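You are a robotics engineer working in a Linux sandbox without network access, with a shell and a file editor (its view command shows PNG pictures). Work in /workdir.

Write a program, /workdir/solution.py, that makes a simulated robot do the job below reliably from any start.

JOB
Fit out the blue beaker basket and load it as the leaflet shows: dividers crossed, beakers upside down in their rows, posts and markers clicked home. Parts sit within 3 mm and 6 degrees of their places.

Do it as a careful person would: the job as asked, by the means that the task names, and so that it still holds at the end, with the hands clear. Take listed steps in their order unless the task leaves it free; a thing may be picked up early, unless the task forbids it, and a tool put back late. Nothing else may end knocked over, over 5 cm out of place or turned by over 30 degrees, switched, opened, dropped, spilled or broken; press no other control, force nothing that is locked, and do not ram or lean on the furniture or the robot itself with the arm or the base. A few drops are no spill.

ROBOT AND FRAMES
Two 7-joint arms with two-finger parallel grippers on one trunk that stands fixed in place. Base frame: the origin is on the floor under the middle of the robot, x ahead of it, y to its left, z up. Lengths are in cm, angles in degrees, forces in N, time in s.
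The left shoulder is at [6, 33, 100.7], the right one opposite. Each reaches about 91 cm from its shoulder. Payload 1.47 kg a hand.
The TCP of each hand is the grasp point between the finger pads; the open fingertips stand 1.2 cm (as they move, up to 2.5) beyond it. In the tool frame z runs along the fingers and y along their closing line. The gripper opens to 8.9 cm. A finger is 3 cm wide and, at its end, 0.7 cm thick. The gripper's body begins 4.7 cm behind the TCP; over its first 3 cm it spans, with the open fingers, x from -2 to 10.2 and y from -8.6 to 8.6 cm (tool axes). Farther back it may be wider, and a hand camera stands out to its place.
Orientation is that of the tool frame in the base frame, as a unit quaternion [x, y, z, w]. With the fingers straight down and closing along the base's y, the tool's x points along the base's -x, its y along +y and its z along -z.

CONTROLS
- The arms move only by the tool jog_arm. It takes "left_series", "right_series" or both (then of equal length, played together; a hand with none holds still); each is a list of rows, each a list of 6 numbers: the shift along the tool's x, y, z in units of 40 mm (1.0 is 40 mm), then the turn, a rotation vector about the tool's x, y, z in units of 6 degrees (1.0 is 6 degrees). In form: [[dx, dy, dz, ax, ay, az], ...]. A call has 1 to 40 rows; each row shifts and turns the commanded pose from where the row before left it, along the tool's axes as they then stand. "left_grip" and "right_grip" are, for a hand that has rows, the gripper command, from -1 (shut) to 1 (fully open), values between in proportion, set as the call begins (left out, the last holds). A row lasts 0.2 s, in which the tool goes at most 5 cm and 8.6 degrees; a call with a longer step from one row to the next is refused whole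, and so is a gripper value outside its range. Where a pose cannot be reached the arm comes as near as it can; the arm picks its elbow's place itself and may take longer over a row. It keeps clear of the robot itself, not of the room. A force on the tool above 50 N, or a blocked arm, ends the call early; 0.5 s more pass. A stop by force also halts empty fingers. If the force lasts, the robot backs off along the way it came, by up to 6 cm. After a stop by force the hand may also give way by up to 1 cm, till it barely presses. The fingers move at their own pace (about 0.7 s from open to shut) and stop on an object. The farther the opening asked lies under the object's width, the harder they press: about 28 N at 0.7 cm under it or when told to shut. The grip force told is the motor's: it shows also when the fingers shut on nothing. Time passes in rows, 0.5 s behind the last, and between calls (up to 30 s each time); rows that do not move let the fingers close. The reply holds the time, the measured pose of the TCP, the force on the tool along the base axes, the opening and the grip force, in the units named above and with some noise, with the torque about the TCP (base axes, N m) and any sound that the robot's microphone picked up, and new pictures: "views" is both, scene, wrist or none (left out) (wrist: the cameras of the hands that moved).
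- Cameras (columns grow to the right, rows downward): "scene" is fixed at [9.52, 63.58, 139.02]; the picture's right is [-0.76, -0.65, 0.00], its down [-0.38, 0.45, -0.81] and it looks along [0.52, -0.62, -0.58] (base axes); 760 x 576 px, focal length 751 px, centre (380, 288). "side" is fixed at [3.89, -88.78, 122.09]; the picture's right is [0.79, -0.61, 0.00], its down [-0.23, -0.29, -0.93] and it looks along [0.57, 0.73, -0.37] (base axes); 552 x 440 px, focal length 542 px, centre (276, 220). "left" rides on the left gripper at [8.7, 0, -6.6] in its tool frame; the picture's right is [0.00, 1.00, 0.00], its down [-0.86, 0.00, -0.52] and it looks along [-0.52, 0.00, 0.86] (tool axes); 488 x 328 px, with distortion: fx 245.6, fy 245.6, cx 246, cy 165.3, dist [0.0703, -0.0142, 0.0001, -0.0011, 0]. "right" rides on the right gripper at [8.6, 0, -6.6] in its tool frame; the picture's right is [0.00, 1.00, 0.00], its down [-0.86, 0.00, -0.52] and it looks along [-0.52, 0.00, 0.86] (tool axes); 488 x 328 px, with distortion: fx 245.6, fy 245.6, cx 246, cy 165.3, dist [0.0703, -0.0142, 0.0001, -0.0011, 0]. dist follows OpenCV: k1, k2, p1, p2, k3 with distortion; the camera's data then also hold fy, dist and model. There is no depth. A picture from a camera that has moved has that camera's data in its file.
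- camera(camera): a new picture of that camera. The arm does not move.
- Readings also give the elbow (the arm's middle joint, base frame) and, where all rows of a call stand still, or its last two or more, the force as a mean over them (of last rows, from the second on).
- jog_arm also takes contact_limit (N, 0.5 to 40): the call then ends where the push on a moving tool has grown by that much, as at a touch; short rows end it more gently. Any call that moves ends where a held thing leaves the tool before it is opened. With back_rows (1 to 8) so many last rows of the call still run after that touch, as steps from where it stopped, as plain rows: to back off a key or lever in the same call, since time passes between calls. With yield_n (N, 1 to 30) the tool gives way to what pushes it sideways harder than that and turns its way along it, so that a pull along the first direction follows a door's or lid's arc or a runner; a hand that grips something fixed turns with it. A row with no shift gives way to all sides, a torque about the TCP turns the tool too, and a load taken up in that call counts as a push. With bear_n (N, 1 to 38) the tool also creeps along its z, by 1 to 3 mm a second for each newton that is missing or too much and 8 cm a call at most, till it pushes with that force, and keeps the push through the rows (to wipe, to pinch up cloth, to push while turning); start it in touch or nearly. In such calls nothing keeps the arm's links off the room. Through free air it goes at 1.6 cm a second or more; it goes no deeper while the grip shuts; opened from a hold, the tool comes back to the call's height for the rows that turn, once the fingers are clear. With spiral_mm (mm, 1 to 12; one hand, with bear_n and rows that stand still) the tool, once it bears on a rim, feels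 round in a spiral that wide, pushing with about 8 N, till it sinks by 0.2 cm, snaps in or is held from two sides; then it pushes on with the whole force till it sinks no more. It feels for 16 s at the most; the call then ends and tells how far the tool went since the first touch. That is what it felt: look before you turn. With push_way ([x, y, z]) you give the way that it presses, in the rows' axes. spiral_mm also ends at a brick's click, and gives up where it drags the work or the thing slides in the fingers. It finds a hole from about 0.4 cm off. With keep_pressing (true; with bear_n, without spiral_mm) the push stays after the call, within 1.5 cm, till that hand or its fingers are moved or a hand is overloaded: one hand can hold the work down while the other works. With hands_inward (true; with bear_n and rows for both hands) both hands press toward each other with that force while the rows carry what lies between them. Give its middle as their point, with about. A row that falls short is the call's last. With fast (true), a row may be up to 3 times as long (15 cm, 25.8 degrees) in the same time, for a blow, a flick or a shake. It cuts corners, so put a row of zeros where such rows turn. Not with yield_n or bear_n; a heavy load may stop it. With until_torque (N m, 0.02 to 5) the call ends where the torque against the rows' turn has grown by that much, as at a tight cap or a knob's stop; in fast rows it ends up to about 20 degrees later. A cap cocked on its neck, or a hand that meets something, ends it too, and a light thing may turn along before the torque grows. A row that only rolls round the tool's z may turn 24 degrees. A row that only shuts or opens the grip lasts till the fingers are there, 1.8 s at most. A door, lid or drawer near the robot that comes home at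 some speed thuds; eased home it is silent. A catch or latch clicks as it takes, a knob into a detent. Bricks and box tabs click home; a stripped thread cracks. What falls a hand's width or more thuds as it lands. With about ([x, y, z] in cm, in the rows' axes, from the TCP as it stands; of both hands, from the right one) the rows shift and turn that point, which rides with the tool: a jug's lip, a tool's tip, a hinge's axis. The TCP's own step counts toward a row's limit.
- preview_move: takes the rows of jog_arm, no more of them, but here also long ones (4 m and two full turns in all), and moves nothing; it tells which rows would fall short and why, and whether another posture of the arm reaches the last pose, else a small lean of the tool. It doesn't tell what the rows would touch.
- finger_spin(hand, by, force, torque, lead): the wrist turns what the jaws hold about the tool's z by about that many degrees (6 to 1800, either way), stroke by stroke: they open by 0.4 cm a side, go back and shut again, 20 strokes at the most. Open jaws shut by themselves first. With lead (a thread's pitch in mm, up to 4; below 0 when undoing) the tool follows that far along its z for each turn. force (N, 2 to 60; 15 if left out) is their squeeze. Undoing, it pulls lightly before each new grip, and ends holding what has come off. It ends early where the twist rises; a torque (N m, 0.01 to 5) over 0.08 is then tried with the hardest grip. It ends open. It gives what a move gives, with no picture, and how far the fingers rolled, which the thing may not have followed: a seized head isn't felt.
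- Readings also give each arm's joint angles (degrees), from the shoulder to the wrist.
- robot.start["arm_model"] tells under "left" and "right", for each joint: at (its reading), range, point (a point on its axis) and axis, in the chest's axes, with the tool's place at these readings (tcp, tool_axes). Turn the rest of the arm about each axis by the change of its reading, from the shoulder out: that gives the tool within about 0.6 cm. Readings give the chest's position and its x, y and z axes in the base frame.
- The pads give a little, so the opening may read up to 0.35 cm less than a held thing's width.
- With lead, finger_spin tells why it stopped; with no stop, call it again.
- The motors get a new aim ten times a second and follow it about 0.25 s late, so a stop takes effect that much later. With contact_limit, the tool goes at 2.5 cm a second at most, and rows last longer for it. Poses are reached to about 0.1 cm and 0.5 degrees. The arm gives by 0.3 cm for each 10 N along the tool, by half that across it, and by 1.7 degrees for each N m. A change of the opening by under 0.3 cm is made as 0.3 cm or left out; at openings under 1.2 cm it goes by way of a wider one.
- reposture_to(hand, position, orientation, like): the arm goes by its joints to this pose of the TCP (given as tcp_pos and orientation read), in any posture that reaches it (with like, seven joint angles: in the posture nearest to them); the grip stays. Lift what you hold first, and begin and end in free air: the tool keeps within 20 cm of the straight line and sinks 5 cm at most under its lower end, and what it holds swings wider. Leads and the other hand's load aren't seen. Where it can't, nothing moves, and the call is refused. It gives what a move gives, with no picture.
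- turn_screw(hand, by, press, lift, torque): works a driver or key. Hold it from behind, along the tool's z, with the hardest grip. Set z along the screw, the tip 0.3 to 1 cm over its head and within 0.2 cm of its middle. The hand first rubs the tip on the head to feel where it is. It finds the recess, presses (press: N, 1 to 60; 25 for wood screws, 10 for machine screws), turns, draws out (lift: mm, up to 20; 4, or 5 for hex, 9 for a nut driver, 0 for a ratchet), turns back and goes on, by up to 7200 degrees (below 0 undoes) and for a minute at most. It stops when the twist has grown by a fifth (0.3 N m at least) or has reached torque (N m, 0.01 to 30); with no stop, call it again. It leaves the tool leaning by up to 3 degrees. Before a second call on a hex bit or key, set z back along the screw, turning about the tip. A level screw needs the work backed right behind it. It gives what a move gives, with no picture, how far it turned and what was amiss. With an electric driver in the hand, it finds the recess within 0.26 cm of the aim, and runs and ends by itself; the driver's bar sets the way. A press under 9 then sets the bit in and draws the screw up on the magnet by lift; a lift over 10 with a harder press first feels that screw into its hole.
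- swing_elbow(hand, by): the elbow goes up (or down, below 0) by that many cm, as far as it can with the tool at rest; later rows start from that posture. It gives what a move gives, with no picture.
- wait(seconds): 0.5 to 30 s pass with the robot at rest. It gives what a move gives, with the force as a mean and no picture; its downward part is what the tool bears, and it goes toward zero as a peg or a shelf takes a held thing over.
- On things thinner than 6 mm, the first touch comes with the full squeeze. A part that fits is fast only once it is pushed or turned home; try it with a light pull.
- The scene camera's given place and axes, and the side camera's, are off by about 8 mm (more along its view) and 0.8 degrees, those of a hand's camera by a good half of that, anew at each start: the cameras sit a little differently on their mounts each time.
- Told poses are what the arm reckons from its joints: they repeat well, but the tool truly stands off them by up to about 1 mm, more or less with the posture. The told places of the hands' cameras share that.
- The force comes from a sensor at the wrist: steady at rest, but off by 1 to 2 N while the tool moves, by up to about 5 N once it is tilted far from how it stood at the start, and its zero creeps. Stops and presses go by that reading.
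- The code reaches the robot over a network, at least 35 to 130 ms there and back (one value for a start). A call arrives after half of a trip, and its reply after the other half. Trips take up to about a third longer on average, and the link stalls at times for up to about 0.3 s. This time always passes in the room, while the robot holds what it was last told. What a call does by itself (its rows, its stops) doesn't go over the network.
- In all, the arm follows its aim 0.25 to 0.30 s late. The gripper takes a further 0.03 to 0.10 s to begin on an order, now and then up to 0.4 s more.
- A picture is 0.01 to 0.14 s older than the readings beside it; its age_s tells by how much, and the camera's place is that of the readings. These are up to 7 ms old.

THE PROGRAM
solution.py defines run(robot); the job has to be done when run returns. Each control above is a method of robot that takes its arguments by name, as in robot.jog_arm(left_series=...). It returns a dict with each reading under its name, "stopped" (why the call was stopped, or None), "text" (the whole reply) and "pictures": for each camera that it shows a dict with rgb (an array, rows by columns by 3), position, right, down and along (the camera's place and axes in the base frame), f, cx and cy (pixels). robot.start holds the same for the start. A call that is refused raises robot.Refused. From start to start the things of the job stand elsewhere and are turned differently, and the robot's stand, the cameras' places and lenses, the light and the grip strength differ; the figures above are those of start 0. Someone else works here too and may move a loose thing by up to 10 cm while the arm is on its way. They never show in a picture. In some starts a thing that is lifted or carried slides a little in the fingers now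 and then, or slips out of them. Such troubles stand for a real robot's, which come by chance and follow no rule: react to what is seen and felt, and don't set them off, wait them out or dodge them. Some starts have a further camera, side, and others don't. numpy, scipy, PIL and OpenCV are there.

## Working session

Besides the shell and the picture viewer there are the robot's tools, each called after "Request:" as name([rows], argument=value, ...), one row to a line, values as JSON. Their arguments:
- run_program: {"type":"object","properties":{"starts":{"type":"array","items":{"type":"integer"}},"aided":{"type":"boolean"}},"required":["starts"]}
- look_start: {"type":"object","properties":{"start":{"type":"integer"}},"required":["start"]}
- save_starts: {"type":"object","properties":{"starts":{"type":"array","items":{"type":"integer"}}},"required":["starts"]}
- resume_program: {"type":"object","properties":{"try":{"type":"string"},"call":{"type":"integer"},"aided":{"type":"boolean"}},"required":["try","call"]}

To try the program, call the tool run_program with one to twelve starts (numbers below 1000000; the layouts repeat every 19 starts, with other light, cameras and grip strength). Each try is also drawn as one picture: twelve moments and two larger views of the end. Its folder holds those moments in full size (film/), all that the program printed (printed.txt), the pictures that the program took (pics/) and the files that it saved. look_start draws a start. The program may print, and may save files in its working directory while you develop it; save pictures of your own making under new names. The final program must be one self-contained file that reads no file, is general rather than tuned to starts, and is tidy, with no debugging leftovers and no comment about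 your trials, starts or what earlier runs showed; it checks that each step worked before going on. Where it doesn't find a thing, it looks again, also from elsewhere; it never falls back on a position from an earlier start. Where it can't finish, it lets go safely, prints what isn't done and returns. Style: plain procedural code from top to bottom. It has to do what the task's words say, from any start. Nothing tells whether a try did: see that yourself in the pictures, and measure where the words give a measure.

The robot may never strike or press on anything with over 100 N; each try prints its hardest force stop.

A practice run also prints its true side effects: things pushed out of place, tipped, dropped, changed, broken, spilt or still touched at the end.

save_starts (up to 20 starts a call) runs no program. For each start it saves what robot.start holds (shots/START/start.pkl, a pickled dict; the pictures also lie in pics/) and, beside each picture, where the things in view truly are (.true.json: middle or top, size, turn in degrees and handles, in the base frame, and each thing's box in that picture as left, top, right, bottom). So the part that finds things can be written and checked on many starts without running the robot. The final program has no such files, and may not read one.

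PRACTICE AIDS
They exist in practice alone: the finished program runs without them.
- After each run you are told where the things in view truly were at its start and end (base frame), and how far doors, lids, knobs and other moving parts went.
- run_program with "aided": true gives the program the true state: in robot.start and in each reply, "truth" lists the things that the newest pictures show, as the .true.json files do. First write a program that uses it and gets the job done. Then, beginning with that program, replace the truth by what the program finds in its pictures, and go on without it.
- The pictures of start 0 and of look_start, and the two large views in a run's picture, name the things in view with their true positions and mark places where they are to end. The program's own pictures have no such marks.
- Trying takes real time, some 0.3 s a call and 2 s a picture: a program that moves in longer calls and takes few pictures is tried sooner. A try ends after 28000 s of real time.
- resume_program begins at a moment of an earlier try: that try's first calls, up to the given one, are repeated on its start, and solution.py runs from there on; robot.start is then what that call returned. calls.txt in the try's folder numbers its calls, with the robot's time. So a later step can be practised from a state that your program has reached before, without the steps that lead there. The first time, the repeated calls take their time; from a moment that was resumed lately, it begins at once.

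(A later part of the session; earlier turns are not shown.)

```bash
cd /workdir && cat src/d_find.py src/e_plan.py
```

```text
# ---------------------------------------------------------------- finding things

BASKET_BLOCK = new_thing("basket", None, [box((-WALL_OUT, WALL_OUT), (-WALL_OUT, WALL_OUT), (0, WALL_TOP))])


def rough_basket(pictures):
    """Where the basket stands, to about a centimetre, anywhere in front of the robot."""
    pose = best_pose(BASKET_BLOCK, around(shift(55, 0, 74), 30, 2.0, range(-20, 21, 10), (-3, 0, 3)), pictures, [], 1.5)
    return best_pose(BASKET_BLOCK, around(pose, 3, 0.75, range(-9, 10, 3), range(-3, 4)), pictures, [], 0.9)


def basket_in(picture, guess):
    """The basket's pose as one picture alone shows it, and the quality of that match."""
    poses = around(guess, 3.0, 0.25, range(-4, 5, 2), (-1.5, -1, -0.5, 0, 0.5, 1, 1.5))
    scores = evidence(new_thing("basket", guess), poses, [picture], [], 0.2)
    tries = [new_thing("basket", pose) for pose in [guess] + peaks(poses, scores, 0.9, 6)]
    marks = [fit(basket, [picture], [], (1, 1, 1, 1, 1, 2), (4, 3, 2, 2)) for basket in tries]
    return tries[np.argmax(marks)]["pose"], max(marks)


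def balance_colours(job, basket, pictures):
    """Scale each camera's colours so that the table in front of the basket has its usual colour."""
    strip = apply(basket, list(itertools.product((-19, -18, -17, -16), (-11, -10, -4, -2, 0, 2, 4, 10, 11), (0,))))
    for camera in {picture["camera"] for picture in pictures}:
        seen = np.concatenate([colours_at(p, strip, "raw") for p in pictures if p["camera"] == camera])
        if np.isfinite(seen[:, 0]).sum() > 8:
            job["balance"][camera] = TABLE_RGB / np.nanmedian(seen, 0)


def seat_camera(job, hand, pictures):
    """Find where a hand's camera sits by the open fingertips, which show at the same place in all its pictures."""
    pad = opening(job, hand) / 2
    tips = new_thing("fingers", np.eye(4), [box((-1.4, 1.5), (side * pad, side * (pad + thick)), zs, 0.15) for side in (-1, 1)
                                            for thick, zs in ((0.76, (-0.6, 0.98)), (0.88, (-2.2, -0.6)))])
    views = [{**picture, "pose": job["mount"][hand], "own": []} for picture in pictures]
    tips["pose"] = best_pose(tips, around(np.eye(4), 1.4, 0.2, (0,), np.arange(-1.8, 1.9, 0.2)), views, [], 0.2)
    match = fit(tips, views, [], (1, 1, 1, 0, 0, 0), (6, 3, 2, 2))
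    job["mount"][hand] = inverse(tips["pose"]) @ job["mount"][hand]
    return match


def calibrate(job, sightings):
    """From the basket as it appears in pictures from several sides, find its true pose, and how each hand
    camera is turned about the fingertips."""
    first = shift(*sightings[0][1][:3, 3]) @ turn("z", heading(sightings[0][1]))

    def mismatch(x):
        basket = first @ nudge(np.r_[x[:3], 0, 0, x[3]])
        errors = [x[4:] / np.tile((0.03, 0.02, 0.03, 0.4, 0.4, 0.4), 2)]
        for picture, seen in sightings:
            step = nudge(x[4:].reshape(2, 6)[HANDS.index(picture["camera"])])
            corrected = picture["tool"] @ step @ inverse(picture["tool"]) @ seen
            errors.append(as_step(inverse(basket) @ corrected) / (0.06, 0.06, 0.06, 0.12, 0.12, 0.1))
        return np.concatenate(errors)

    x = least_squares(mismatch, np.zeros(16), loss="soft_l1", f_scale=2.0).x
    for hand, step in zip(HANDS, x[4:].reshape(2, 6)):
        job["mount"][hand] = nudge(step) @ job["mount"][hand]
    job["dbg"] = mismatch(x)[12:].reshape(-1, 6) * (0.06, 0.06, 0.06, 0.12, 0.12, 0.1)
    return first @ nudge(np.r_[x[:3], 0, 0, x[3]])


def find_scenery(basket, pictures):
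    """The table, the wall behind it and the leaflet, each looked for where it belongs beside the basket."""
    level = shift(*basket["pose"][:3, 3])
    table = new_thing("table", level @ shift(-22, 44, 0))
    marks = [fit(table, pictures, [basket], (3, 3, 0, 0, 0, 2), (20, 12, 6, 3, 2))]
    page = new_thing("leaflet", table["pose"] @ shift(25, -59.5, 0), LEAFLET_PAGE)
    page["pose"] = best_pose(page, around(page["pose"], 8, 1.0, (-6, -3, 0, 3, 6)), pictures, [], 0.9)
    marks += [fit(page, pictures, [basket], (2, 2, 0, 0, 0, 2), (8, 5, 3, 2))]
    print(np.round(marks, 2), end=' ')
    return [table, new_thing("wall", table["pose"]), new_thing("leaflet", page["pose"])]


def on_table(job, step, turns):
    """Upright poses all over the table."""
    table = next(thing for thing in job["things"] if thing["kind"] == "table")
    centre = table["pose"] @ shift(TABLE_DEPTH / 2, -TABLE_LENGTH / 2, 0.4)
    poses = around(centre, TABLE_LENGTH / 2, step, turns)
    return poses[np.abs(apply(inverse(centre), poses[:, :3, 3])[:, 0]) < TABLE_DEPTH / 2]


def search(job, kind, pictures, count):
    """Look all over the table for things of a kind that stand upright and aren't known yet, and add the best
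    of them, up to `count`, to the known things."""
    step, turning = (0.8, 5.0) if kind in DIVIDERS else (1.0, 0.0) if kind in BEAKERS else (0.5, 0.0)
    model = new_thing(kind, None)
    poses = on_table(job, step, (0,))
    solids = [thing for thing in job["things"] if thing["kind"] not in SCENERY]
    high = poses[:, :3, 3] + (0, 0, 0.8 * HEIGHT[kind])
    suits = np.array([likeness(kind, colours_at(picture, high)) for picture in pictures])
    poses = poses[(suits.max(0) > 0.7) & (gaps(poses[:, :3, 3] + (0, 0, 0.8), solids) > (2.0 if turning else 0.5))]
    if turning:
        poses = (poses[:, None] @ [turn("z", angle) for angle in np.arange(0, 180, turning)]).reshape(-1, 4, 4)
        for reach in (-10, 10):
            high = (poses @ (reach, 0, 0.8 * HEIGHT[kind], 1))[:, :3]
            poses = poses[np.max([likeness(kind, colours_at(picture, high)) for picture in pictures], 0) > 0.7]
    scores = evidence(model, poses, pictures, job["things"], 0.75 * step)
    tries = []
    for pose in peaks(poses, scores, 2.0, 2 * count + 4):
        near = around(pose, step, step / 3, np.unique((-0.4 * turning, 0, 0.4 * turning)))
        thing = new_thing(kind, best_pose(model, near, pictures, job["things"], 0.3))
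        match = fit(thing, pictures, job["things"], (1, 1, 0.3, 0, 0, turning))
        tries.append((match, body_likeness(thing, pictures, job["things"]), thing))
    found = []
    for match, body, thing in sorted(tries, key=lambda t: -t[0] * t[1]):
        inside = apply(thing["pose"], skin(thing["shape"]) * (0.9, 0.5, 0.8) + (0, 0, 0.8))
        free = gaps(inside, solids + found).min() > (1.0 if turning else 0.0)
        job.setdefault("dbg2", []).append((kind, match, body, free, thing["pose"]))
        if len(found) < count and free and match * body > 0.3:
            found.append(thing)
            job["things"].append(thing)
    return found


def body_likeness(thing, pictures, things):
    """How much of a thing's visible surface has its colour."""
    triangles = np.concatenate([part["triangles"] for part in thing["shape"]])
    chance = np.random.default_rng(0)
    area = np.linalg.norm(np.cross(triangles[:, 1] - triangles[:, 0], triangles[:, 2] - triangles[:, 0]), axis=1)
    points = np.einsum("nk,nkj->nj", chance.dirichlet((1, 1, 1), 200), triangles[chance.choice(len(area), 200, p=area / area.sum())])
    points = apply(thing["pose"], middle(thing) + 0.85 * (points - middle(thing)))
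    others = [other for other in things if other is not thing]
    seen = np.concatenate([colours_at(picture, points[~hidden(points, picture, others)]) for picture in pictures])
    seen = seen[np.isfinite(seen[:, 0])]
    thing["dbg"] = tint(seen)
    return float(likeness(thing["kind"], seen).sum() / (len(seen) + 5))


# ---------------------------------------------------------------- planning grips

def family(kind):
    return kind.split()[-1]


# For each family: how far below the top the fingers take it, how far their tips reach beyond that point,
# its width there, how wide the fingers open for it, and how high it is lifted straight up.
GRIPS = {"divider": (1.2, 1.1, 0.3, 2.2, 7.0), "beaker": (1.3, 1.1, 4.95, 6.6, 11.0),
         "post": (1.2, 1.1, 1.85, 3.5, 9.5), "marker": (0.8, 0.7, 1.95, 3.6, 6.0)}
# What stays behind under a part that is taken away: a piece of the rack, of the tray or of the post holder.
STANDS = {"divider": [box((-10, 10), (-1.8, 1.8), (-0.6, 1.7))], "beaker": [box((-4.3, 4.3), (-4.0, 4.0), (-0.4, 0.9))],
          "post": [box((-3, 3), (-2.1, 2.1), (-0.6, 0)), revolved([(1.1, 0), (1.1, 1.8)], sides=8)]}


def places():
    """What goes where in the basket's frame, in the leaflet's order."""
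    wanted = [("white divider", shift(x, 0, FLOOR) @ turn("z", 90)) for x in (GROOVE, -GROOVE)]
    wanted += [("yellow divider", shift(0, y, FLOOR)) for y in (-GROOVE, GROOVE)]
    wanted += [(kind, shift(x, y, FLOOR)) for kind, x in zip(BEAKERS, (CELL, 0, -CELL)) for y in (-CELL, 0, CELL)]
    wanted += [("post", shift(x, y, POST_FOOT)) for x in (SOCKET, -SOCKET) for y in (-SOCKET, SOCKET)]
    wanted += [(kind, shift(STUD_X, y, TAB_TOP)) for kind, y in zip(MARKERS, (-STUD_Y, STUD_Y))]
    return [{"kind": kind, "pose": pose, "thing": None} for kind, pose in wanted]


def grips(kind):
    """The ways to take a thing by its top, the plainest first: a cost, and the tool's pose in the thing's frame."""
    depth, beyond, width = GRIPS[family(kind)][:3]
    asides = {"divider": (0, -2.0), "marker": (0, -0.35, -0.7, 0.35, 0.7), "post": (0, -0.5, 0.5)}.get(family(kind), (0,))
    shallows = (0, 0.35) if kind in MARKERS else (0,)
    found = []
    for pitch, aside, shallow in itertools.product(range(-55, 61, 5), asides, shallows):
        pose = (shift(aside, 0, HEIGHT[kind] - depth + shallow) @ pointing(0, pitch)
                @ shift(z=beyond - fingertips(width)))
        if clearances([pose], PALM_SKIN, [new_thing(kind, np.eye(4))])[0] > 0.6:
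            found.append(((pitch / 28) ** 2 + abs(aside) * 0.7 + 1.5 * shallow, pose))
    return sorted(found, key=lambda grip: grip[0])


def stances(job, hand, kind, pose, grip, things):
    """The ways to turn the hand about a thing at a pose so that it can come down onto it and go up again.
    Gives the thing's pose turned to suit each, their costs, and the wrist's roll in each."""
    _, _, _, open_width, lift = GRIPS[family(kind)]
    poses = pose @ np.array([turn("z", yaw) for yaw in range(0, 360, 180 if kind in DIVIDERS else 10)])
    tools = poses @ grip
    costs = np.maximum(arm_cost(job, hand, tools), arm_cost(job, hand, raised(tools, lift)))
    points, room = hand_skin(open_width), np.full(len(tools), 9.0)
    for rise in (0, 1.5, 3.5, 6, lift):
        left = np.isfinite(costs) & (room > 0.25)
        if left.any():
            room[left] = np.minimum(room[left], clearances(raised(tools[left], rise), points, things))
    costs = costs + np.where(room > 0.25, 1.5 * np.maximum(1.5 - room, 0) ** 2, np.inf)
    usable = np.isfinite(costs)
    return poses[usable], costs[usable], arm_strain(job, hand, tools)[3][usable]


def plan_move(job, choices, goal, things, hands=HANDS):
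    """The best way for one hand to take one of some things and set it down at a goal pose, or None."""
    best, kind = {"cost": np.inf}, choices[0]["kind"]
    for grip_cost, grip in grips(kind):
        for hand in hands if grip_cost < best["cost"] else ():
            ends, end_costs, end_rolls = stances(job, hand, kind, goal, grip, [t for t in things if t is not choices[0] or len(choices) > 1])
            for thing in choices if len(ends) and grip_cost + end_costs.min() < best["cost"] else ():
                starts, start_costs, rolls = stances(job, hand, kind, thing["pose"], grip, [t for t in things if t is not thing])
                costs = (grip_cost + (start_costs + np.abs(rolls - present_roll(job, hand)) / 900)[:, None]
                         + end_costs + np.abs(rolls[:, None] - end_rolls) / 400)
                if costs.size and costs.min() < best["cost"]:
                    first, last = np.unravel_index(costs.argmin(), costs.shape)
                    best = {"cost": costs.min(), "hand": hand, "thing": thing, "grip": grip,
                            "start": starts[first], "end": ends[last]}
    return best if np.isfinite(best["cost"]) else None
```

```bash
cd /workdir && cat dev/e3.py dev/rec.py dev/off.py dev/t3.py dev/t6.py dev/p1.py dev/p2.py dev/ml.py; ls runs; ls runs/006_start13
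```

```text
def new_job(robot):
    job = {"robot": robot, "readings": dict(robot.start), "heard": "", "things": [], "held": {h: None for h in HANDS}}
    job["aim"] = {h: tool(job, h) for h in HANDS}
    job["shoulder"] = {h: np.array(robot.start["chest position"]) + robot.start["arm_model"][h]["point"][1] for h in HANDS}
    job["mount"] = {}
    for h in HANDS:
        p = robot.start["pictures"][h]
        cam = shift(*p["position"]); cam[:3, :3] = Rotation.from_matrix(np.array([p["right"], p["down"], p["along"]]).T).as_matrix()
        job["mount"][h] = inverse(tool(job, h)) @ cam
    return job

def run(robot):
    job = new_job(robot)
    b = [t for t in robot.start['truth'] if t['name'] == 'beaker basket'][0]['centre']
    B = np.array([b[0] + 0.35, b[1], 74])
    job['things'] = [dict(kind='table', pose=shift(*(B + [-23, 44, 12]))), dict(kind='wall', pose=shift(*(B + [-24, 44, 0]))), dict(kind='leaflet', pose=shift(*(B + [1, -13, 0])))]
    unwind(job, 'left', 50); unwind(job, 'right', 300)
    views = {'right': [((0, 0), 36, -25, -10), ((0, 0), 28, -15, 15), ((0, 0), 33, -130, -5), ((-4, -33), 36, -100, -5), ((-5, -34), 36, -35, 0)],
             'left': [((0, 0), 36, 0, -10), ((0, 0), 28, 10, 15), ((0, 0), 33, 110, -5), ((-2, 28), 40, 95, -10), ((-8, 24), 40, 25, -10), ((8, 24), 36, 25, 0)]}
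    for h in ('right', 'left'):
        for (x, y), d, yaw, pitch in views[h]:
            ok = go_and_face(job, h, B + [x, y, 0], d, yaw, pitch)
            if not ok: print('no view', h, x, y)
            robot.camera(camera=h)
        park(job, h)


# ---- development wrapper
import pickle as _pickle, time as _time
_LOG = []
class _Rec:
    def __init__(self, robot):
        self._r = robot; self.start = robot.start; self.Refused = robot.Refused; self.n = 0
    def __getattr__(self, name):
        fn = getattr(self._r, name)
        def call(**kw):
            try:
                r = fn(**kw)
            except self.Refused as e:
                print('   REFUSED', name, e); raise
            self.n += 1
            _LOG.append((name, kw, r))
            odd = {k: v for k, v in r.items() if v is not None and not k.startswith(('left_', 'right_', 'chest', 'pictures', 'truth', 'text', 'right joints', 'left joints', 'clock', 'every row', 'stopped in', 'taken'))}
            if odd: print('   [%d] %s %s' % (self.n, name, {k: str(v)[:150] for k, v in odd.items()}))
            return r
        return call
_run = run
def run(robot):
    t = _time.process_time()
    try:
        _run(_Rec(robot))
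    finally:
        print('cpu', round(_time.process_time() - t, 1))
        _pickle.dump((robot.start, _LOG), open('log.pkl', 'wb'))
import sys,glob,pickle,time,os
os.chdir('/workdir')
for f in sorted(x[:-3] for x in os.listdir('src') if x.endswith('.py')): exec(compile(open(f'src/{f}.py').read(),f'src/{f}.py','exec'))
np.set_printoptions(suppress=True,linewidth=200,precision=2)
RUNS=sorted(glob.glob('runs/00[56]_*'))
def load(d):
    s,l=pickle.load(open(d+'/log.pkl','rb'))
    job={'readings':dict(s),'things':[],'held':{h:None for h in HANDS},'balance':{},'heard':'','start':s}
    job['mount']={h:inverse(tool(job,h))@told_pose(s['pictures'][h]) for h in HANDS}
    job['shoulder']={h:np.array(s["chest position"]) + s["arm_model"][h]["point"][1] for h in HANDS}
    job['first']=[new_picture(job,c,p) for c,p in s['pictures'].items()]
    pics=[]
    for n,k,r in l:
        job['readings'].update(r)
        for c,p in (r.get('pictures') or {}).items():
            pics.append(new_picture(job,c,p)); pics[-1]['truth']=r.get('truth')
    return job,pics,s['truth']
def true_things(truth):
    out=[]
    for t in truth:
        k={'beaker basket':'basket','stacking post':'post'}.get(t['name'],t['name'])
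        p=shift(t['centre'][0],t['centre'][1],t['foot_top_z'][0])@turn('z',t['yaw']+(90 if k=='basket' else 0))
        if k=='basket': p=p@shift(.35)
        out.append(new_thing(k,p))
    return out
def px(picture,X):
    flat=flatten(apply(inverse(picture['pose']),X)); k1,k2,p1,p2,k3=picture['dist']; x,y=flat.T; r=x*x+y*y; g=1+r*(k1+r*(k2+r*k3))
    return np.c_[x*g+2*p1*x*y+p2*(r+2*x*x),y*g+p1*(r+2*y*y)+2*p2*x*y]*picture['focal']+picture['centre']
def overlay(picture,things,allthings=None,S=2,meas=True):
    im=cv2.resize(np.clip(picture['rgb'],0,255).astype(np.uint8),None,fx=S,fy=S,interpolation=cv2.INTER_CUBIC)
    for t in things:
        if t['kind']=='wall': continue
        if t['kind']=='fingers':
            P=outline(t,{**picture,'own':[]},[])[0]; g=np.ones(len(P)); off=0*g
        else: P,N,off,g=measure(t,picture,allthings or things,2)
        for (u,v),o,q in zip((px(picture,P)+.5)*S-.5,off,g):
            cv2.circle(im,(int(round(u)),int(round(v))),0 if S<3 else 1,(0,255,0) if q>.25 and abs(o)<1 else (255,255,0) if q>.25 else (255,0,255),-1)
    return im
def show(ims,cols,name='v/a.png',rot=True):
    ims=[np.ascontiguousarray(i[::-1,::-1,::-1] if rot else i[:,:,::-1]) for i in ims]
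    while len(ims)%cols: ims.append(np.zeros_like(ims[0]))
    cv2.imwrite(name,np.vstack([np.hstack(ims[k:k+cols]) for k in range(0,len(ims),cols)]))
exec(open('dev/off.py').read())
COUNT={'red beaker':3,'white beaker':3,'steel beaker':3,'post':4,'yellow divider':2,'white divider':2,'orange marker':1,'green marker':1}
def prep(d):
    job,pics,truth=load(d); T=true_things(truth); g=T[0]['pose']
    f='dev/cal2_%s.pkl'%d[9:]
    if not os.path.exists(f):
        cal=[pics[i] for i in (0,1,2,5,6,7)]
        balance_colours(job,g,cal)
        for p in pics: develop(job,p)
        S=[(p,)+basket_in(p,g) for p in cal]
        b=calibrate(job,[(p,s) for p,s,q in S if q>.65]); pickle.dump((job['mount'],job['balance'],b),open(f,'wb'))
    job['mount'],job['balance'],b=pickle.load(open(f,'rb'))
    for p in pics: develop(job,p)
    job['things']=[new_thing('basket',b)]
    return job,pics,T
if __name__=='__main__':
  for d in (RUNS if len(sys.argv)<2 else [RUNS[int(a)] for a in sys.argv[1:]]):
    job,pics,T=prep(d); B=job['things'][0]; t=time.time()
    print(d[9:],end=' ')
    sc=find_scenery(B,pics); job['things']+=sc
    print(*[as_step(inverse(shift(*B['pose'][:3,3]))@s['pose'])[[0,1,5]] for s in (sc[0],sc[2])],as_step(inverse(sc[0]['pose'])@sc[2]['pose'])[[0,1,5]],'%.1fs'%(time.time()-t))
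    for k,n in COUNT.items():
        t=time.time(); job['dbg2']=[]; F=search(job,k,pics,n)
        errs=[]
        for f in F:
            c=[x for x in T if x['kind']==k]
            e=min([f['pose'][:3,3]-x['pose'][:3,3] for x in c],key=np.linalg.norm) if c else f['pose'][:3,3]-B['pose'][:3,3]
            errs.append(np.round(e,1))
        if k=='post': errs=[np.round(e-(0,round(e[1]/4.2)*4.2,0),1) for e in errs]
        if k in DIVIDERS or k in MARKERS or len(F)<n or np.abs(errs).max()>.25: print('  ',k[:9],'%.1fs'%(time.time()-t),*errs,'|',' '.join('%.2f/%.2f'%(m,b) for _,m,b,fr,_ in [x for x in job['dbg2'] if x[3]][:n+1]))
    pickle.dump([(t['kind'],t['pose'],t.get('dbg')) for t in job['things']],open('dev/things_%s.pkl'%d[9:],'wb'))
exec(open('dev/off.py').read())
for d in RUNS:
    job,pics,truth=load(d); T=true_things(truth); g0=T[0]['pose']; t=time.time()
    g=rough_basket(job['first']); e0=as_step(inverse(g0)@g)[[0,1,2,5]]
    cal=[pics[i] for i in (0,1,2,5,6,7)]
    balance_colours(job,g,cal)
    for p in pics: develop(job,p)
    m0=dict(job['mount']); S=[]
    fq=[seat_camera(job,h,[p for p in cal if p['camera']==h]) for h in HANDS]
    for p in pics: develop(job,p)
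    g,q=basket_in(cal[3],g)
    for p in cal:
        b=new_thing('basket',g); q=fit(b,[p],[],(1,1,1,1,1,2),(6,4,3,2,2))
        S.append((p,b['pose'],q) if q>.75 else (p,)+basket_in(p,g)); print('.' if q>.75 else 'x',end='')
    b=calibrate(job,[(p,s) for p,s,q in S if q>.75]); pickle.dump((job['mount'],job['balance'],b),open('dev/cal2_%s.pkl'%d[9:],'wb'))
    print(d[9:],'%.1fs'%(time.time()-t),e0,np.array(fq),as_step(inverse(g0)@b)[[0,1,2,5]],np.array([q for _,s,q in S]),np.sqrt((job['dbg']**2).mean(0)))
exec(open('dev/off.py').read())
import json
def world(n):
    s=pickle.load(open(f'shots/{n}/start.pkl','rb')); truth=[]
    for f in glob.glob(f'shots/{n}/pics/*.true.json'):
        j=json.load(open(f)); j=j if isinstance(j,list) else j.get('things',j.get('truth'))
        for t in j:
            if 'centre' in t and not any(t['name']==u['name'] and t['centre']==u['centre'] for u in truth): truth.append(t)
    T=[t for t in true_things([t for t in truth if t['name'] in ('beaker basket','stacking post')+BEAKERS+DIVIDERS])]
    B=[t for t in T if t['kind']=='basket'][0]
    nom=np.round((B['pose'][:2,3]-(2.15,0))/5)*5+(2.15,0)
    tb=shift(nom[0]-21.85,nom[1]+44,74)
    P=sorted([t for t in T if t['kind']=='post'],key=lambda t:-t['pose'][1,3])
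    d=P[0]['pose'][:3,0]*-4.2
    T=[t for t in T if t['kind']!='post']+[new_thing('post',shift(*(P[0]['pose'][:3,3]+k*d))) for k in range(4)]
    T+=[new_thing('table',tb),new_thing('wall',tb),new_thing('leaflet',tb@shift(24.9,-59.7,0))]
    f=f'dev/things_start{n}.pkl'
    if os.path.exists(f): T+=[new_thing(k,p) for k,p,_ in pickle.load(open(f,'rb')) if k in MARKERS]
    job={'readings':dict(s),'things':T,'held':{h:None for h in HANDS}}
    job['shoulder']={h:np.array(s["chest position"]) + s["arm_model"][h]["point"][1] for h in HANDS}
    job['aim']={h:park_pose(job,h,r) for h,r in zip(HANDS,(50,300))}
    job['readings']['left_joint angles']=[0]*6+[-130]; job['readings']['right_joint angles']=[0]*6+[-120]
    return job,B
def desc(job,plan):
    if plan is None: return 'NONE'
    g=plan['grip']; return '%s%d/%d/%d:%.1f'%(plan['hand'][0],round(np.degrees(np.arcsin(g[0,2]))),round(heading(plan['start']@g)),round(heading(plan['end']@g)),plan['cost'])
if __name__=='__main__':
  for n in map(int,sys.argv[1:]):
    job,B=world(n); out=[]; t=time.time()
    for pl in places():
        ch=[t for t in job['things'] if t['kind']==pl['kind'] and 'done' not in t]
        if not ch: out.append('-'); continue
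        goal=B['pose']@pl['pose']; plan=plan_move(job,ch,goal,job['things']); out.append(desc(job,plan))
        th=plan['thing'] if plan else ch[0]
        if family(th['kind']) in STANDS: job['things'].append(new_thing('stand',th['pose'] if th['kind'] in DIVIDERS else shift(*th['pose'][:3,3]),STANDS[family(th['kind'])]))
        th['pose']=goal; th['done']=1
    print(n,B['pose'][:2,3],'%.0fs'%(time.time()-t),' '.join(out[:4]),'|',' '.join(out[4:13]),'|',' '.join(out[13:]),flush=True)
exec(open('dev/p1.py').read().split("if __name__")[0])
for n in (11,0):
    job,B=world(n); PL=places()
    T=[t for t in job['things'] if t['kind'] in ('basket','table','wall','leaflet')]+[new_thing(p['kind'],B['pose']@p['pose']) for p in PL[:13]]
    goal=B['pose']@PL[13]['pose']
    for ow in (3.0,):
      for hand in HANDS:
        rows=[]
        for c,g in grips('post'):
            tools=goal@np.array([turn('z',y) for y in range(0,360,5)])@g
            s0,_,_,roll=arm_strain(job,hand,tools); s1=arm_strain(job,hand,raised(tools,3.5))[0]; s2=arm_strain(job,hand,raised(tools,9.5))[0]
            ok=np.flatnonzero((s1>-.5))
            if not len(ok): continue
            room=np.min([clearances(raised(tools[ok],r),hand_skin(ow),T) for r in (0,1.5,3.5)],0)
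            for k,r in zip(ok,room):
                if r>0.1: rows.append((min(r,s1[k]/2),round(np.degrees(np.arcsin(g[0,2]))),round(heading(tools[k])),round(float(g[0,3]+g[0,2]*(fingertips(1.85)-1.1)),1),*np.round([r,s0[k],s1[k],s2[k],roll[k]],1).tolist()))
        rows.sort(reverse=True); print(n,ow,hand,len(rows),'(pitch,yaw,aside,room,stretch0,3.5,9.5,roll)')
        for r in rows[:8]: print('     ',r[1:])
import sys,pickle; sys.path.insert(0,'dev')
from mont import mont
s,l=pickle.load(open(sys.argv[1]+'/log.pkl','rb'))
ims=[(i+1,c,p) for i,(n,k,r) in enumerate(l) for c,p in (r.get('pictures') or {}).items()]
idx=eval(sys.argv[2]) if len(sys.argv)>2 else range(len(ims))
cols=int(sys.argv[3]) if len(sys.argv)>3 else 4
sc=float(sys.argv[4]) if len(sys.argv)>4 else 1
idx=[i for i in idx if i<len(ims)]
mont([ims[i][2]['rgb'] for i in idx],cols,'v/a.png',sc,labels=[f'{i} c{ims[i][0]} {ims[i][1]}' for i in idx])
002_start17
003_start0
004_start0
005_start11
005_start18
006_start1
006_start10
006_start12
006_start13
006_start16
006_start17
006_start5
006_start6
calls.txt
film
film.png
log.pkl
pics
printed.txt
solution.py
```

View /workdir/start0/pics/000_scene.png

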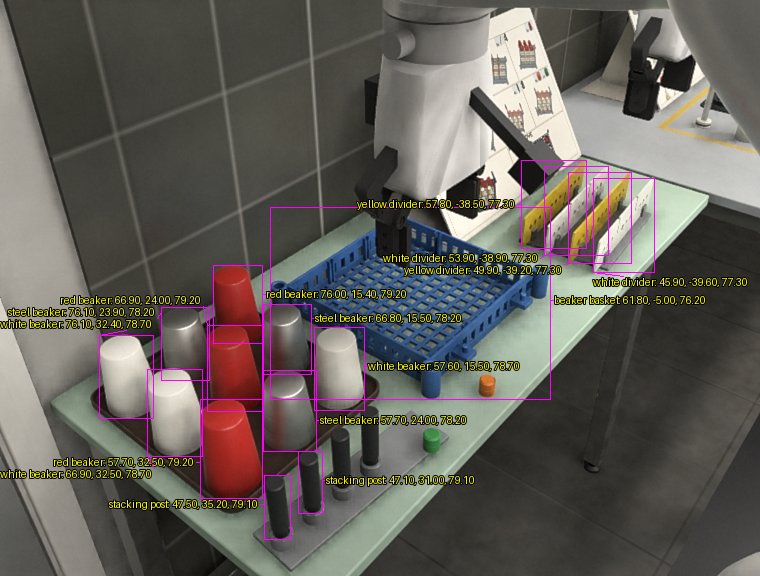

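```bash
cd /workdir && cat dev/e2.py; cat runs/004_start0/printed.txt | cut -c1-400 | head -80
```

```text
def quat(R): return Rot.from_matrix(R).as_quat().tolist()
def rep(hand, p, R, like):
    t=S['r']['clock']
    r = S['robot'].reposture_to(hand=hand, position=list(map(float,p)), orientation=quat(R), like=like)
    S['r'] = {**S['r'], **r}
    p1,R1=pose(hand)
    print('rep', np.round(p1-p,2), np.round(np.degrees(Rot.from_matrix(R1 @ R.T).as_rotvec()), 2), r[hand+'_joint angles'], round(r['clock']-t,1), r['stopped'])
def grip(hand, w):
    r = jog(hand, [[0]*6], w/8.9*2-1)
    print('grip', w, r[hand+'_width'], r[hand+'_grasp_force'], r[hand+'_ft_force'], r['clock'])
def extra(r): print('   ', {k:v for k,v in r.items() if not k.startswith(('left_','right_','chest','pictures','truth','text','right joints','left joints'))})
def run(robot):
    begin(robot)
    rep('left', [40,35,102], tool(40), [0,-15,0,120,0,75,-140])
    rep('right', [45.9,-39.6,98], tool(-90), [0,-15,0,120,0,75,-90])
    for k in range(3): move('right', [45.9,-39.6,98], tool(-90))
    r=jog('right',[[0]*6]*3); print(r['right_tcp_pos'], r['right_orientation'])
    r=jog('right',[[0.01,0,0,0,0,0]]); print(r['right_tcp_pos'], r['right_orientation'])
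    r=jog('right',[[0.01,0,0,0,0,0]]); print(r['right_tcp_pos'], r['right_orientation'])
    r=jog('right',[[0,0.01,0,0,0,0]]); print(r['right_tcp_pos'], r['right_orientation'])
    r=jog('right',[[0,0,0,0,0.03,0]]); print(r['right_tcp_pos'], r['right_orientation'])
    r=robot.preview_move(right_series=[[0,0,-2,0,0,0],[0,15,0,0,0,0],[0,0,0,0,0,-20]]); print(r)
    r=robot.preview_move(right_series=[[0,0,-2,0,0,0]]); print(r)
    snap('right','rack')
    move('right', [45.9,-39.6,86], tool(-85), grip=2.4/8.9*2-1); snap('right','rack')
    for k in range(2): move('right', [45.9,-39.6,80.2], tool(-85))
    grip('right',0); snap('right','held')
    move('right', [45.9,-39.6,92], tool(-85), step=2); snap('right','held')
    move('right', [66.2,-5,90], tool(-90), step=3); snap('right','held')
    move('left', [42,10,92], tool(-10,10)); snap('left','watch')
    for k in range(3): move('right', [66.2,-5,85.0], tool(-90), step=2)
    snap('right','held'); snap('left','watch')
    r=move('right', [66.2,-5,79.6], tool(-90), step=0.4, contact_limit=8); extra(r); print(r['text'])
    snap('right','in'); snap('left','watch')
    grip('right',2.0)
    move('right', [66.2,-5,92], tool(-90)); p=snap('right','in'); print(p['truth'][:5])
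    move('right', [45,-35,100], tool(-90))
    # post
    move('left', [47.5,35.2,95], tool(30), grip=3.4/8.9*2-1); snap('left','post')
    for k in range(2): move('left', [47.5,35.2,83.6], tool(30))
    snap('left','post')
    grip('left',0); snap('left','post')
    move('left', [47.5,35.2,96], tool(30), step=2); snap('left','post')
    move('left', [49,8.15,96], tool(30), step=3)
    for k in range(3): move('left', [49,8.15,88.2], tool(30), step=2)
    snap('left','post')
    move('right', [42,-8,86], tool(40,15)); snap('right','watch')
    r=move('left', [49,8.15,83], tool(30), step=0.3, contact_limit=6); extra(r); snap('right','watch')
    r=move('left', [49,8.15,83], tool(30), step=0.1, contact_limit=30); extra(r); print(r['text']); snap('right','watch')
    grip('left',3.4)
    move('left', [49,8.15,96], tool(30), step=3); p=snap('left','post'); print(p['truth'])
    # marker
    move('right', [43.5,2.5,84], tool(0,0)); snap('right','marker')
    move('right', [43.5,2.5,78], tool(0,0)); snap('right','marker')
    move('right', [42,-8,95], tool(0,0))
    # beaker
    move('left', [57.7,32.5,98], tool(45), grip=6.5/8.9*2-1); snap('left','beaker')
    for k in range(2): move('left', [57.7,32.5,83.4], tool(45))
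    grip('left',0); snap('left','beaker')
    move('left', [57.7,32.5,98], tool(45), step=2); snap('left','beaker')
    move('left', [70.25,3.1,98], tool(15), step=3); snap('left','beaker')
    for k in range(2): move('left', [70.25,3.1,85], tool(15), step=2)
    snap('left','beaker'); snap('right','watch')
    r=move('left', [70.25,3.1,82.8], tool(15), step=0.2, contact_limit=4); extra(r)
    grip('left',6.5)
    move('left', [70.25,3.1,96], tool(15), step=2); p=snap('left','beaker'); print(p['truth'])
    save()
rep [ 0.    0.02 -0.03] [-0.18 -0.19 -0.12] [10.5, -27.6, -11.6, 133.8, -5.4, 73.3, -138.4] 1.4 None
rep [ 0.03 -0.07  0.02] [-0.08  0.08  0.16] [1.2, -12.9, -9.9, 128.2, -2.5, 64.7, -97.4] 2.1 None
move right [ 45.9 -39.6  98. ] err [-0.06  0.04  0.01] rot [ 0.08 -0.08 -0.16] None F [0.3, 0.3, -0.2] J [1.3, -13.3, -9.9, 128.6, -2.5, 64.5, -97.2]
move right [ 45.9 -39.6  98. ] err [ 0.01  0.01 -0.02] rot [ 0.08 -0.08 -0.16] None F [0.1, 0.2, 0.0] J [1.3, -13.1, -9.9, 128.4, -2.5, 64.5, -97.2]
move right [ 45.9 -39.6  98. ] err [ 0.01  0.02 -0.01] rot [ 0.08 -0.08 -0.  ] None F [0.1, 0.2, 0.0] J [1.3, -13.1, -9.9, 128.4, -2.5, 64.5, -97.2]
[45.91, -39.58, 97.99] [0.707, 0.707, 0.001, 0.0]
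[45.91, -39.58, 97.99] [0.707, 0.707, 0.001, 0.0]
[45.87, -39.51, 98.0] [0.708, 0.706, 0.001, 0.0]
[46.01, -39.5, 97.99] [0.707, 0.707, 0.0, 0.0]
[46.0, -39.5, 98.0] [0.707, 0.707, 0.001, 0.0]
{'stopped': None, 'text': 'right hand would fall short: row 2, 3 (row 2: the arm is stretched; short by 35.1 cm and 0.0 degrees; no clear posture reaches the last pose from here)', 'right hand would fall short': 'row 2, 3 (row 2: the arm is stretched; short by 35.1 cm and 0.0 degrees; no clear posture reaches the last pose from here)', 'truth': [{'name': 'beaker basket', 'centre': [61.8, -5.0, 76.
{'stopped': None, 'text': 'every row is in reach', 'every row is in reach': '', 'truth': [{'name': 'beaker basket', 'centre': [61.8, -5.0, 76.2], 'size': [28.7, 29.4, 4.5], 'yaw': -90.0, 'tilt': 0, 'foot_top_z': [74.0, 78.5]}, {'name': 'yellow divider', 'centre': [57.8, -38.5, 77.3], 'size': [24.1, 0.3, 5.4], 'yaw': -85.0, 'tilt': 0, 'foot_top_z': [74.6, 80.0]}, {'name': 'white divider', 'centre':
move right [ 45.9 -39.6  86. ] err [-0.06  0.01 -0.01] rot [ 0.15  0.17 -0.06] None F [0.2, 0.1, -0.2] J [1.8, -3.0, -11.2, 139.5, -0.7, 43.7, -103.9]
move right [ 45.9 -39.6  80.2] err [ 0.03 -0.03  0.05] rot [-0.25  0.23  0.51] None F [-0.1, 0.0, 0.0] J [1.7, 5.1, -11.0, 142.0, 1.3, 33.2, -105.7]
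move right [ 45.9 -39.6  80.2] err [-0.03  0.04 -0.04] rot [ 0.18 -0.32 -0.06] None F [0.2, 0.0, -0.2] J [1.7, 4.9, -10.9, 142.5, 1.9, 32.4, -105.8]
grip 0 0.28 24.7 [0.3, -0.1, -0.2] 15.0
move right [ 45.9 -39.6  92. ] err [-0.02 -0.09  0.03] rot [ 0.18 -0.32 -0.22] None F [0.2, 0.0, -0.6] J [1.4, -9.5, -10.7, 135.2, -2.0, 53.9, -102.7]
move right [66.2 -5.  90. ] err [-0.06  0.09 -0.18] rot [-0.    0.16  0.16] None F [0.1, -0.1, -0.3] J [22.7, 43.4, 3.8, 65.7, -2.6, 71.1, -63.8]
move left [42 10 92] err [0.11 0.07 0.01] rot [ 0.04 -0.37 -0.02] None F [-0.4, -0.8, -0.2] J [31.2, -10.8, 2.8, 139.5, -5.6, 42.1, -152.1]
move right [66.2 -5.  85. ] err [0.02 0.03 0.01] rot [0.08 0.24 0.16] None F [0.2, 0.1, -0.4] J [22.4, 45.7, 3.9, 69.8, -2.9, 64.7, -63.7]
move right [66.2 -5.  85. ] err [ 0.05 -0.01  0.  ] rot [-0.32 -0.16  0.08] None F [0.2, 0.2, -0.6] J [22.7, 45.6, 3.7, 70.0, -3.3, 64.5, -63.4]
move right [66.2 -5.  85. ] err [-0.03 -0.07  0.  ] rot [ 0.08  0.24 -0.4 ] None F [0.0, 0.3, -0.6] J [22.4, 45.5, 3.8, 70.2, -2.8, 64.6, -63.3]
move right [66.2 -5.  79.6] err [0.03 0.07 0.49] rot [ 0.16 -0.49 -0.  ] None F [-2.5, -0.8, 7.0] J [22.4, 48.6, 3.9, 73.2, -3.6, 57.8, -63.2]
    {'stopped': None, 'clock': 29.7}
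clock: 29.7
left_tcp_pos: [42.09, 10.05, 92.02]
left_orientation: [0.087, 0.992, -0.007, 0.09]
left_ft_force: [-0.3, -0.8, -0.3]
left_wrist_torque: [0.12, -0.05, 0.02]
left_width: 8.88
left_grasp_force: 0.1
left_joint angles: [31.3, -10.7, 2.8, 139.4, -5.6, 42.1, -152.1]
left_elbow: [5.61, 32.91, 130.5]
right_tcp_pos: [66.23, -4.93, 80.09]
right_orientation: [0.707, 0.707, 0.004, 0.002]
right_ft_force: [-2.5, -0.8, 7.0]
right_wrist_torque: [0.05, 0.19, -0.04]
right_width: 0.28
right_grasp_force: 25.6
right_joint angles: [22.4, 48.6, 3.9, 73.2, -3.6, 57.8, -63.2]
right_elbow: [29.4, -23.0, 116.1]
right joints allow a turn about the tool's z of: [260.0, -130.0]
chest position: [-0.02, -0.0, 100.71]
chest axes: [[1.0, 0.0, 0.0002], [0.0, 1.0, 0.0], [-0.0002, 0.0, 1.0]]
grip 2.0 2.0 0.0 [0.1, 0.1, 0.0] 31.3
move right [66.2 -5.  92. ] err [-0.01 -0.04 -0.6 ] rot [-0.32 -0.   -0.  ] None F [-0.1, 0.1, -0.2] J [22.2, 43.0, 4.6, 63.8, -3.5, 73.4, -63.4]
[{'name': 'beaker basket', 'centre': [61.8, -5.0, 76.2], 'size': [28.7, 29.4, 4.5], 'yaw': -90.0, 'tilt': 0, 'foot_top_z': [74.0, 78.5]}, {'name': 'yellow divider', 'centre': [57.7, -38.5, 77.3], 'size': [24.1, 0.3, 5.4], 'yaw': -85.0, 'tilt': 0, 'foot_top_z': [74.6, 80.0]}, {'name': 'white divider', 'centre': [53.8, -38.9, 77.3], 'size': [24.1, 0.3, 5.4], 'yaw': -85.0, 'tilt': 0, 'foot_top_z': [7
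move right [ 45 -35 100] err [ 0.22 -0.06  0.09] rot [-0.08  0.08  0.16] None F [0.2, 0.0, -0.4] J [3.2, -15.9, -5.6, 127.7, -1.7, 68.3, -91.7]
move left [47.5 35.2 95. ] err [-0.03 -0.12 -0.08] rot [-0.09  0.33  0.02] None F [0.1, 0.0, 0.2] J [13.8, -9.3, -16.0, 129.6, -2.9, 59.7, -150.5]
move left [47.5 35.2 83.6] err [-0.09  0.03  0.02] rot [-0.14  0.08  0.02] None F [0.0, -0.4, 0.1] J [13.5, 1.9, -16.6, 138.8, 1.0, 39.5, -154.0]
move left [47.5 35.2 83.6] err [0.09 0.04 0.01] rot [-0.22 -0.06  0.02] None F [0.1, -0.2, 0.3] J [13.5, 2.0, -16.6, 138.6, 1.1, 39.4, -154.0]
grip 0 1.88 28.1 [0.0, -0.1, 0.4] 43.8
move left [47.5 35.2 96. ] err [-0.06 -0.03  0.05] rot [ 0.22  0.06 -0.09] None F [0.2, -0.3, -0.3] J [13.2, -10.3, -15.4, 128.7, -3.4, 61.2, -150.3]
move left [49.    8.15 96.  ] err [ 0.07 -0.05 -0.04] rot [ 0.06 -0.22 -0.09] None F [0.1, -0.1, -0.2] J [27.6, 5.6, 2.6, 111.5, -0.5, 62.7, -119.6]
move left [49.    8.15 88.2 ] err [ 0.03  0.08 -0.08] rot [ 0.06 -0.22  0.02] None F [0.2, 0.0, 0.1] J [27.2, 10.7, 2.9, 118.7, -1.0, 50.5, -119.4]
move left [49.    8.15 88.2 ] err [-0.01 -0.07  0.03] rot [-0.17  0.19  0.02] None F [0.0, -0.1, 0.3] J [27.1, 10.8, 3.0, 118.3, -0.4, 51.0, -119.8]
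move left [49.    8.15 88.2 ] err [0.03 0.11 0.01] rot [-0.17  0.19  0.02] None F [0.3, -0.1, -0.1] J [26.9, 10.7, 3.0, 118.5, -0.3, 50.9, -119.9]
move right [42 -8 86] err [-0.03  0.11  0.13] rot [0.08 0.23 0.  ] None F [0.6, 0.1, -1.0] J [95.9, -9.0, -63.0, 146.1, -14.6, 23.8, -175.1]
move left [49.    8.15 83.  ] err [0.08 0.08 2.18] rot [-0.14  0.08  0.49] stopped in row 13 (left hand): the force on the tool changed by as much as was asked; the commanded pose now lies on the row's line, as far along as the tool got F [0.0, -0.2, 0.8] J [26.8, 13.6, 3.1, 120.2, -0.7, 46.2, -119.2]
    {'stopped': "stopped in row 13 (left hand): the force on the tool changed by as much as was asked; the commanded pose now lies on the row's line, as far along as the tool got", 'clock': 59.1, 'stopped in row 13 (left hand)': "the force on the tool changed by as much as was asked; the commanded pose now lies on the row's line, as far along as the tool got"}
move left [49.    8.15 83.  ] err [0.34 0.01 1.28] rot [ 0.34 -0.38  0.02] None F [-5.8, 5.5, 24.3] J [27.0, 15.0, 3.1, 120.0, -1.9, 44.9, -118.7]
    {'stopped': None, 'clock': 64.2, 'heard': 'snap'}
clock: 64.2
left_tcp_pos: [49.34, 8.16, 84.28]
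left_orientation: [-0.259, 0.966, 0.002, 0.004]
left_ft_force: [-5.8, 5.5, 24.3]
left_wrist_torque: [0.29, 0.29, -0.04]
left_width: 1.88
left_grasp_force: 27.6
left_joint angles: [27.0, 15.0, 3.1, 120.0, -1.9, 44.9, -118.7]
left_elbow: [17.11, 27.01, 127.61]
right_tcp_pos: [41.92, -7.88, 86.13]
right_orientation: [-0.338, 0.932, 0.046, 0.122]
right_ft_force: [0.7, 0.0, -1.1]
right_wrist_torque: [0.03, 0.09, 0.02]
right_width: 2.0
right_grasp_force: 0.0
right_joint angles: [95.9, -9.0, -63.0, 146.1, -14.4, 23.7, -175.2]
right_elbow: [10.91, -34.69, 130.02]
left joints allow a turn about the tool's z of: [60.0, -330.0]
```

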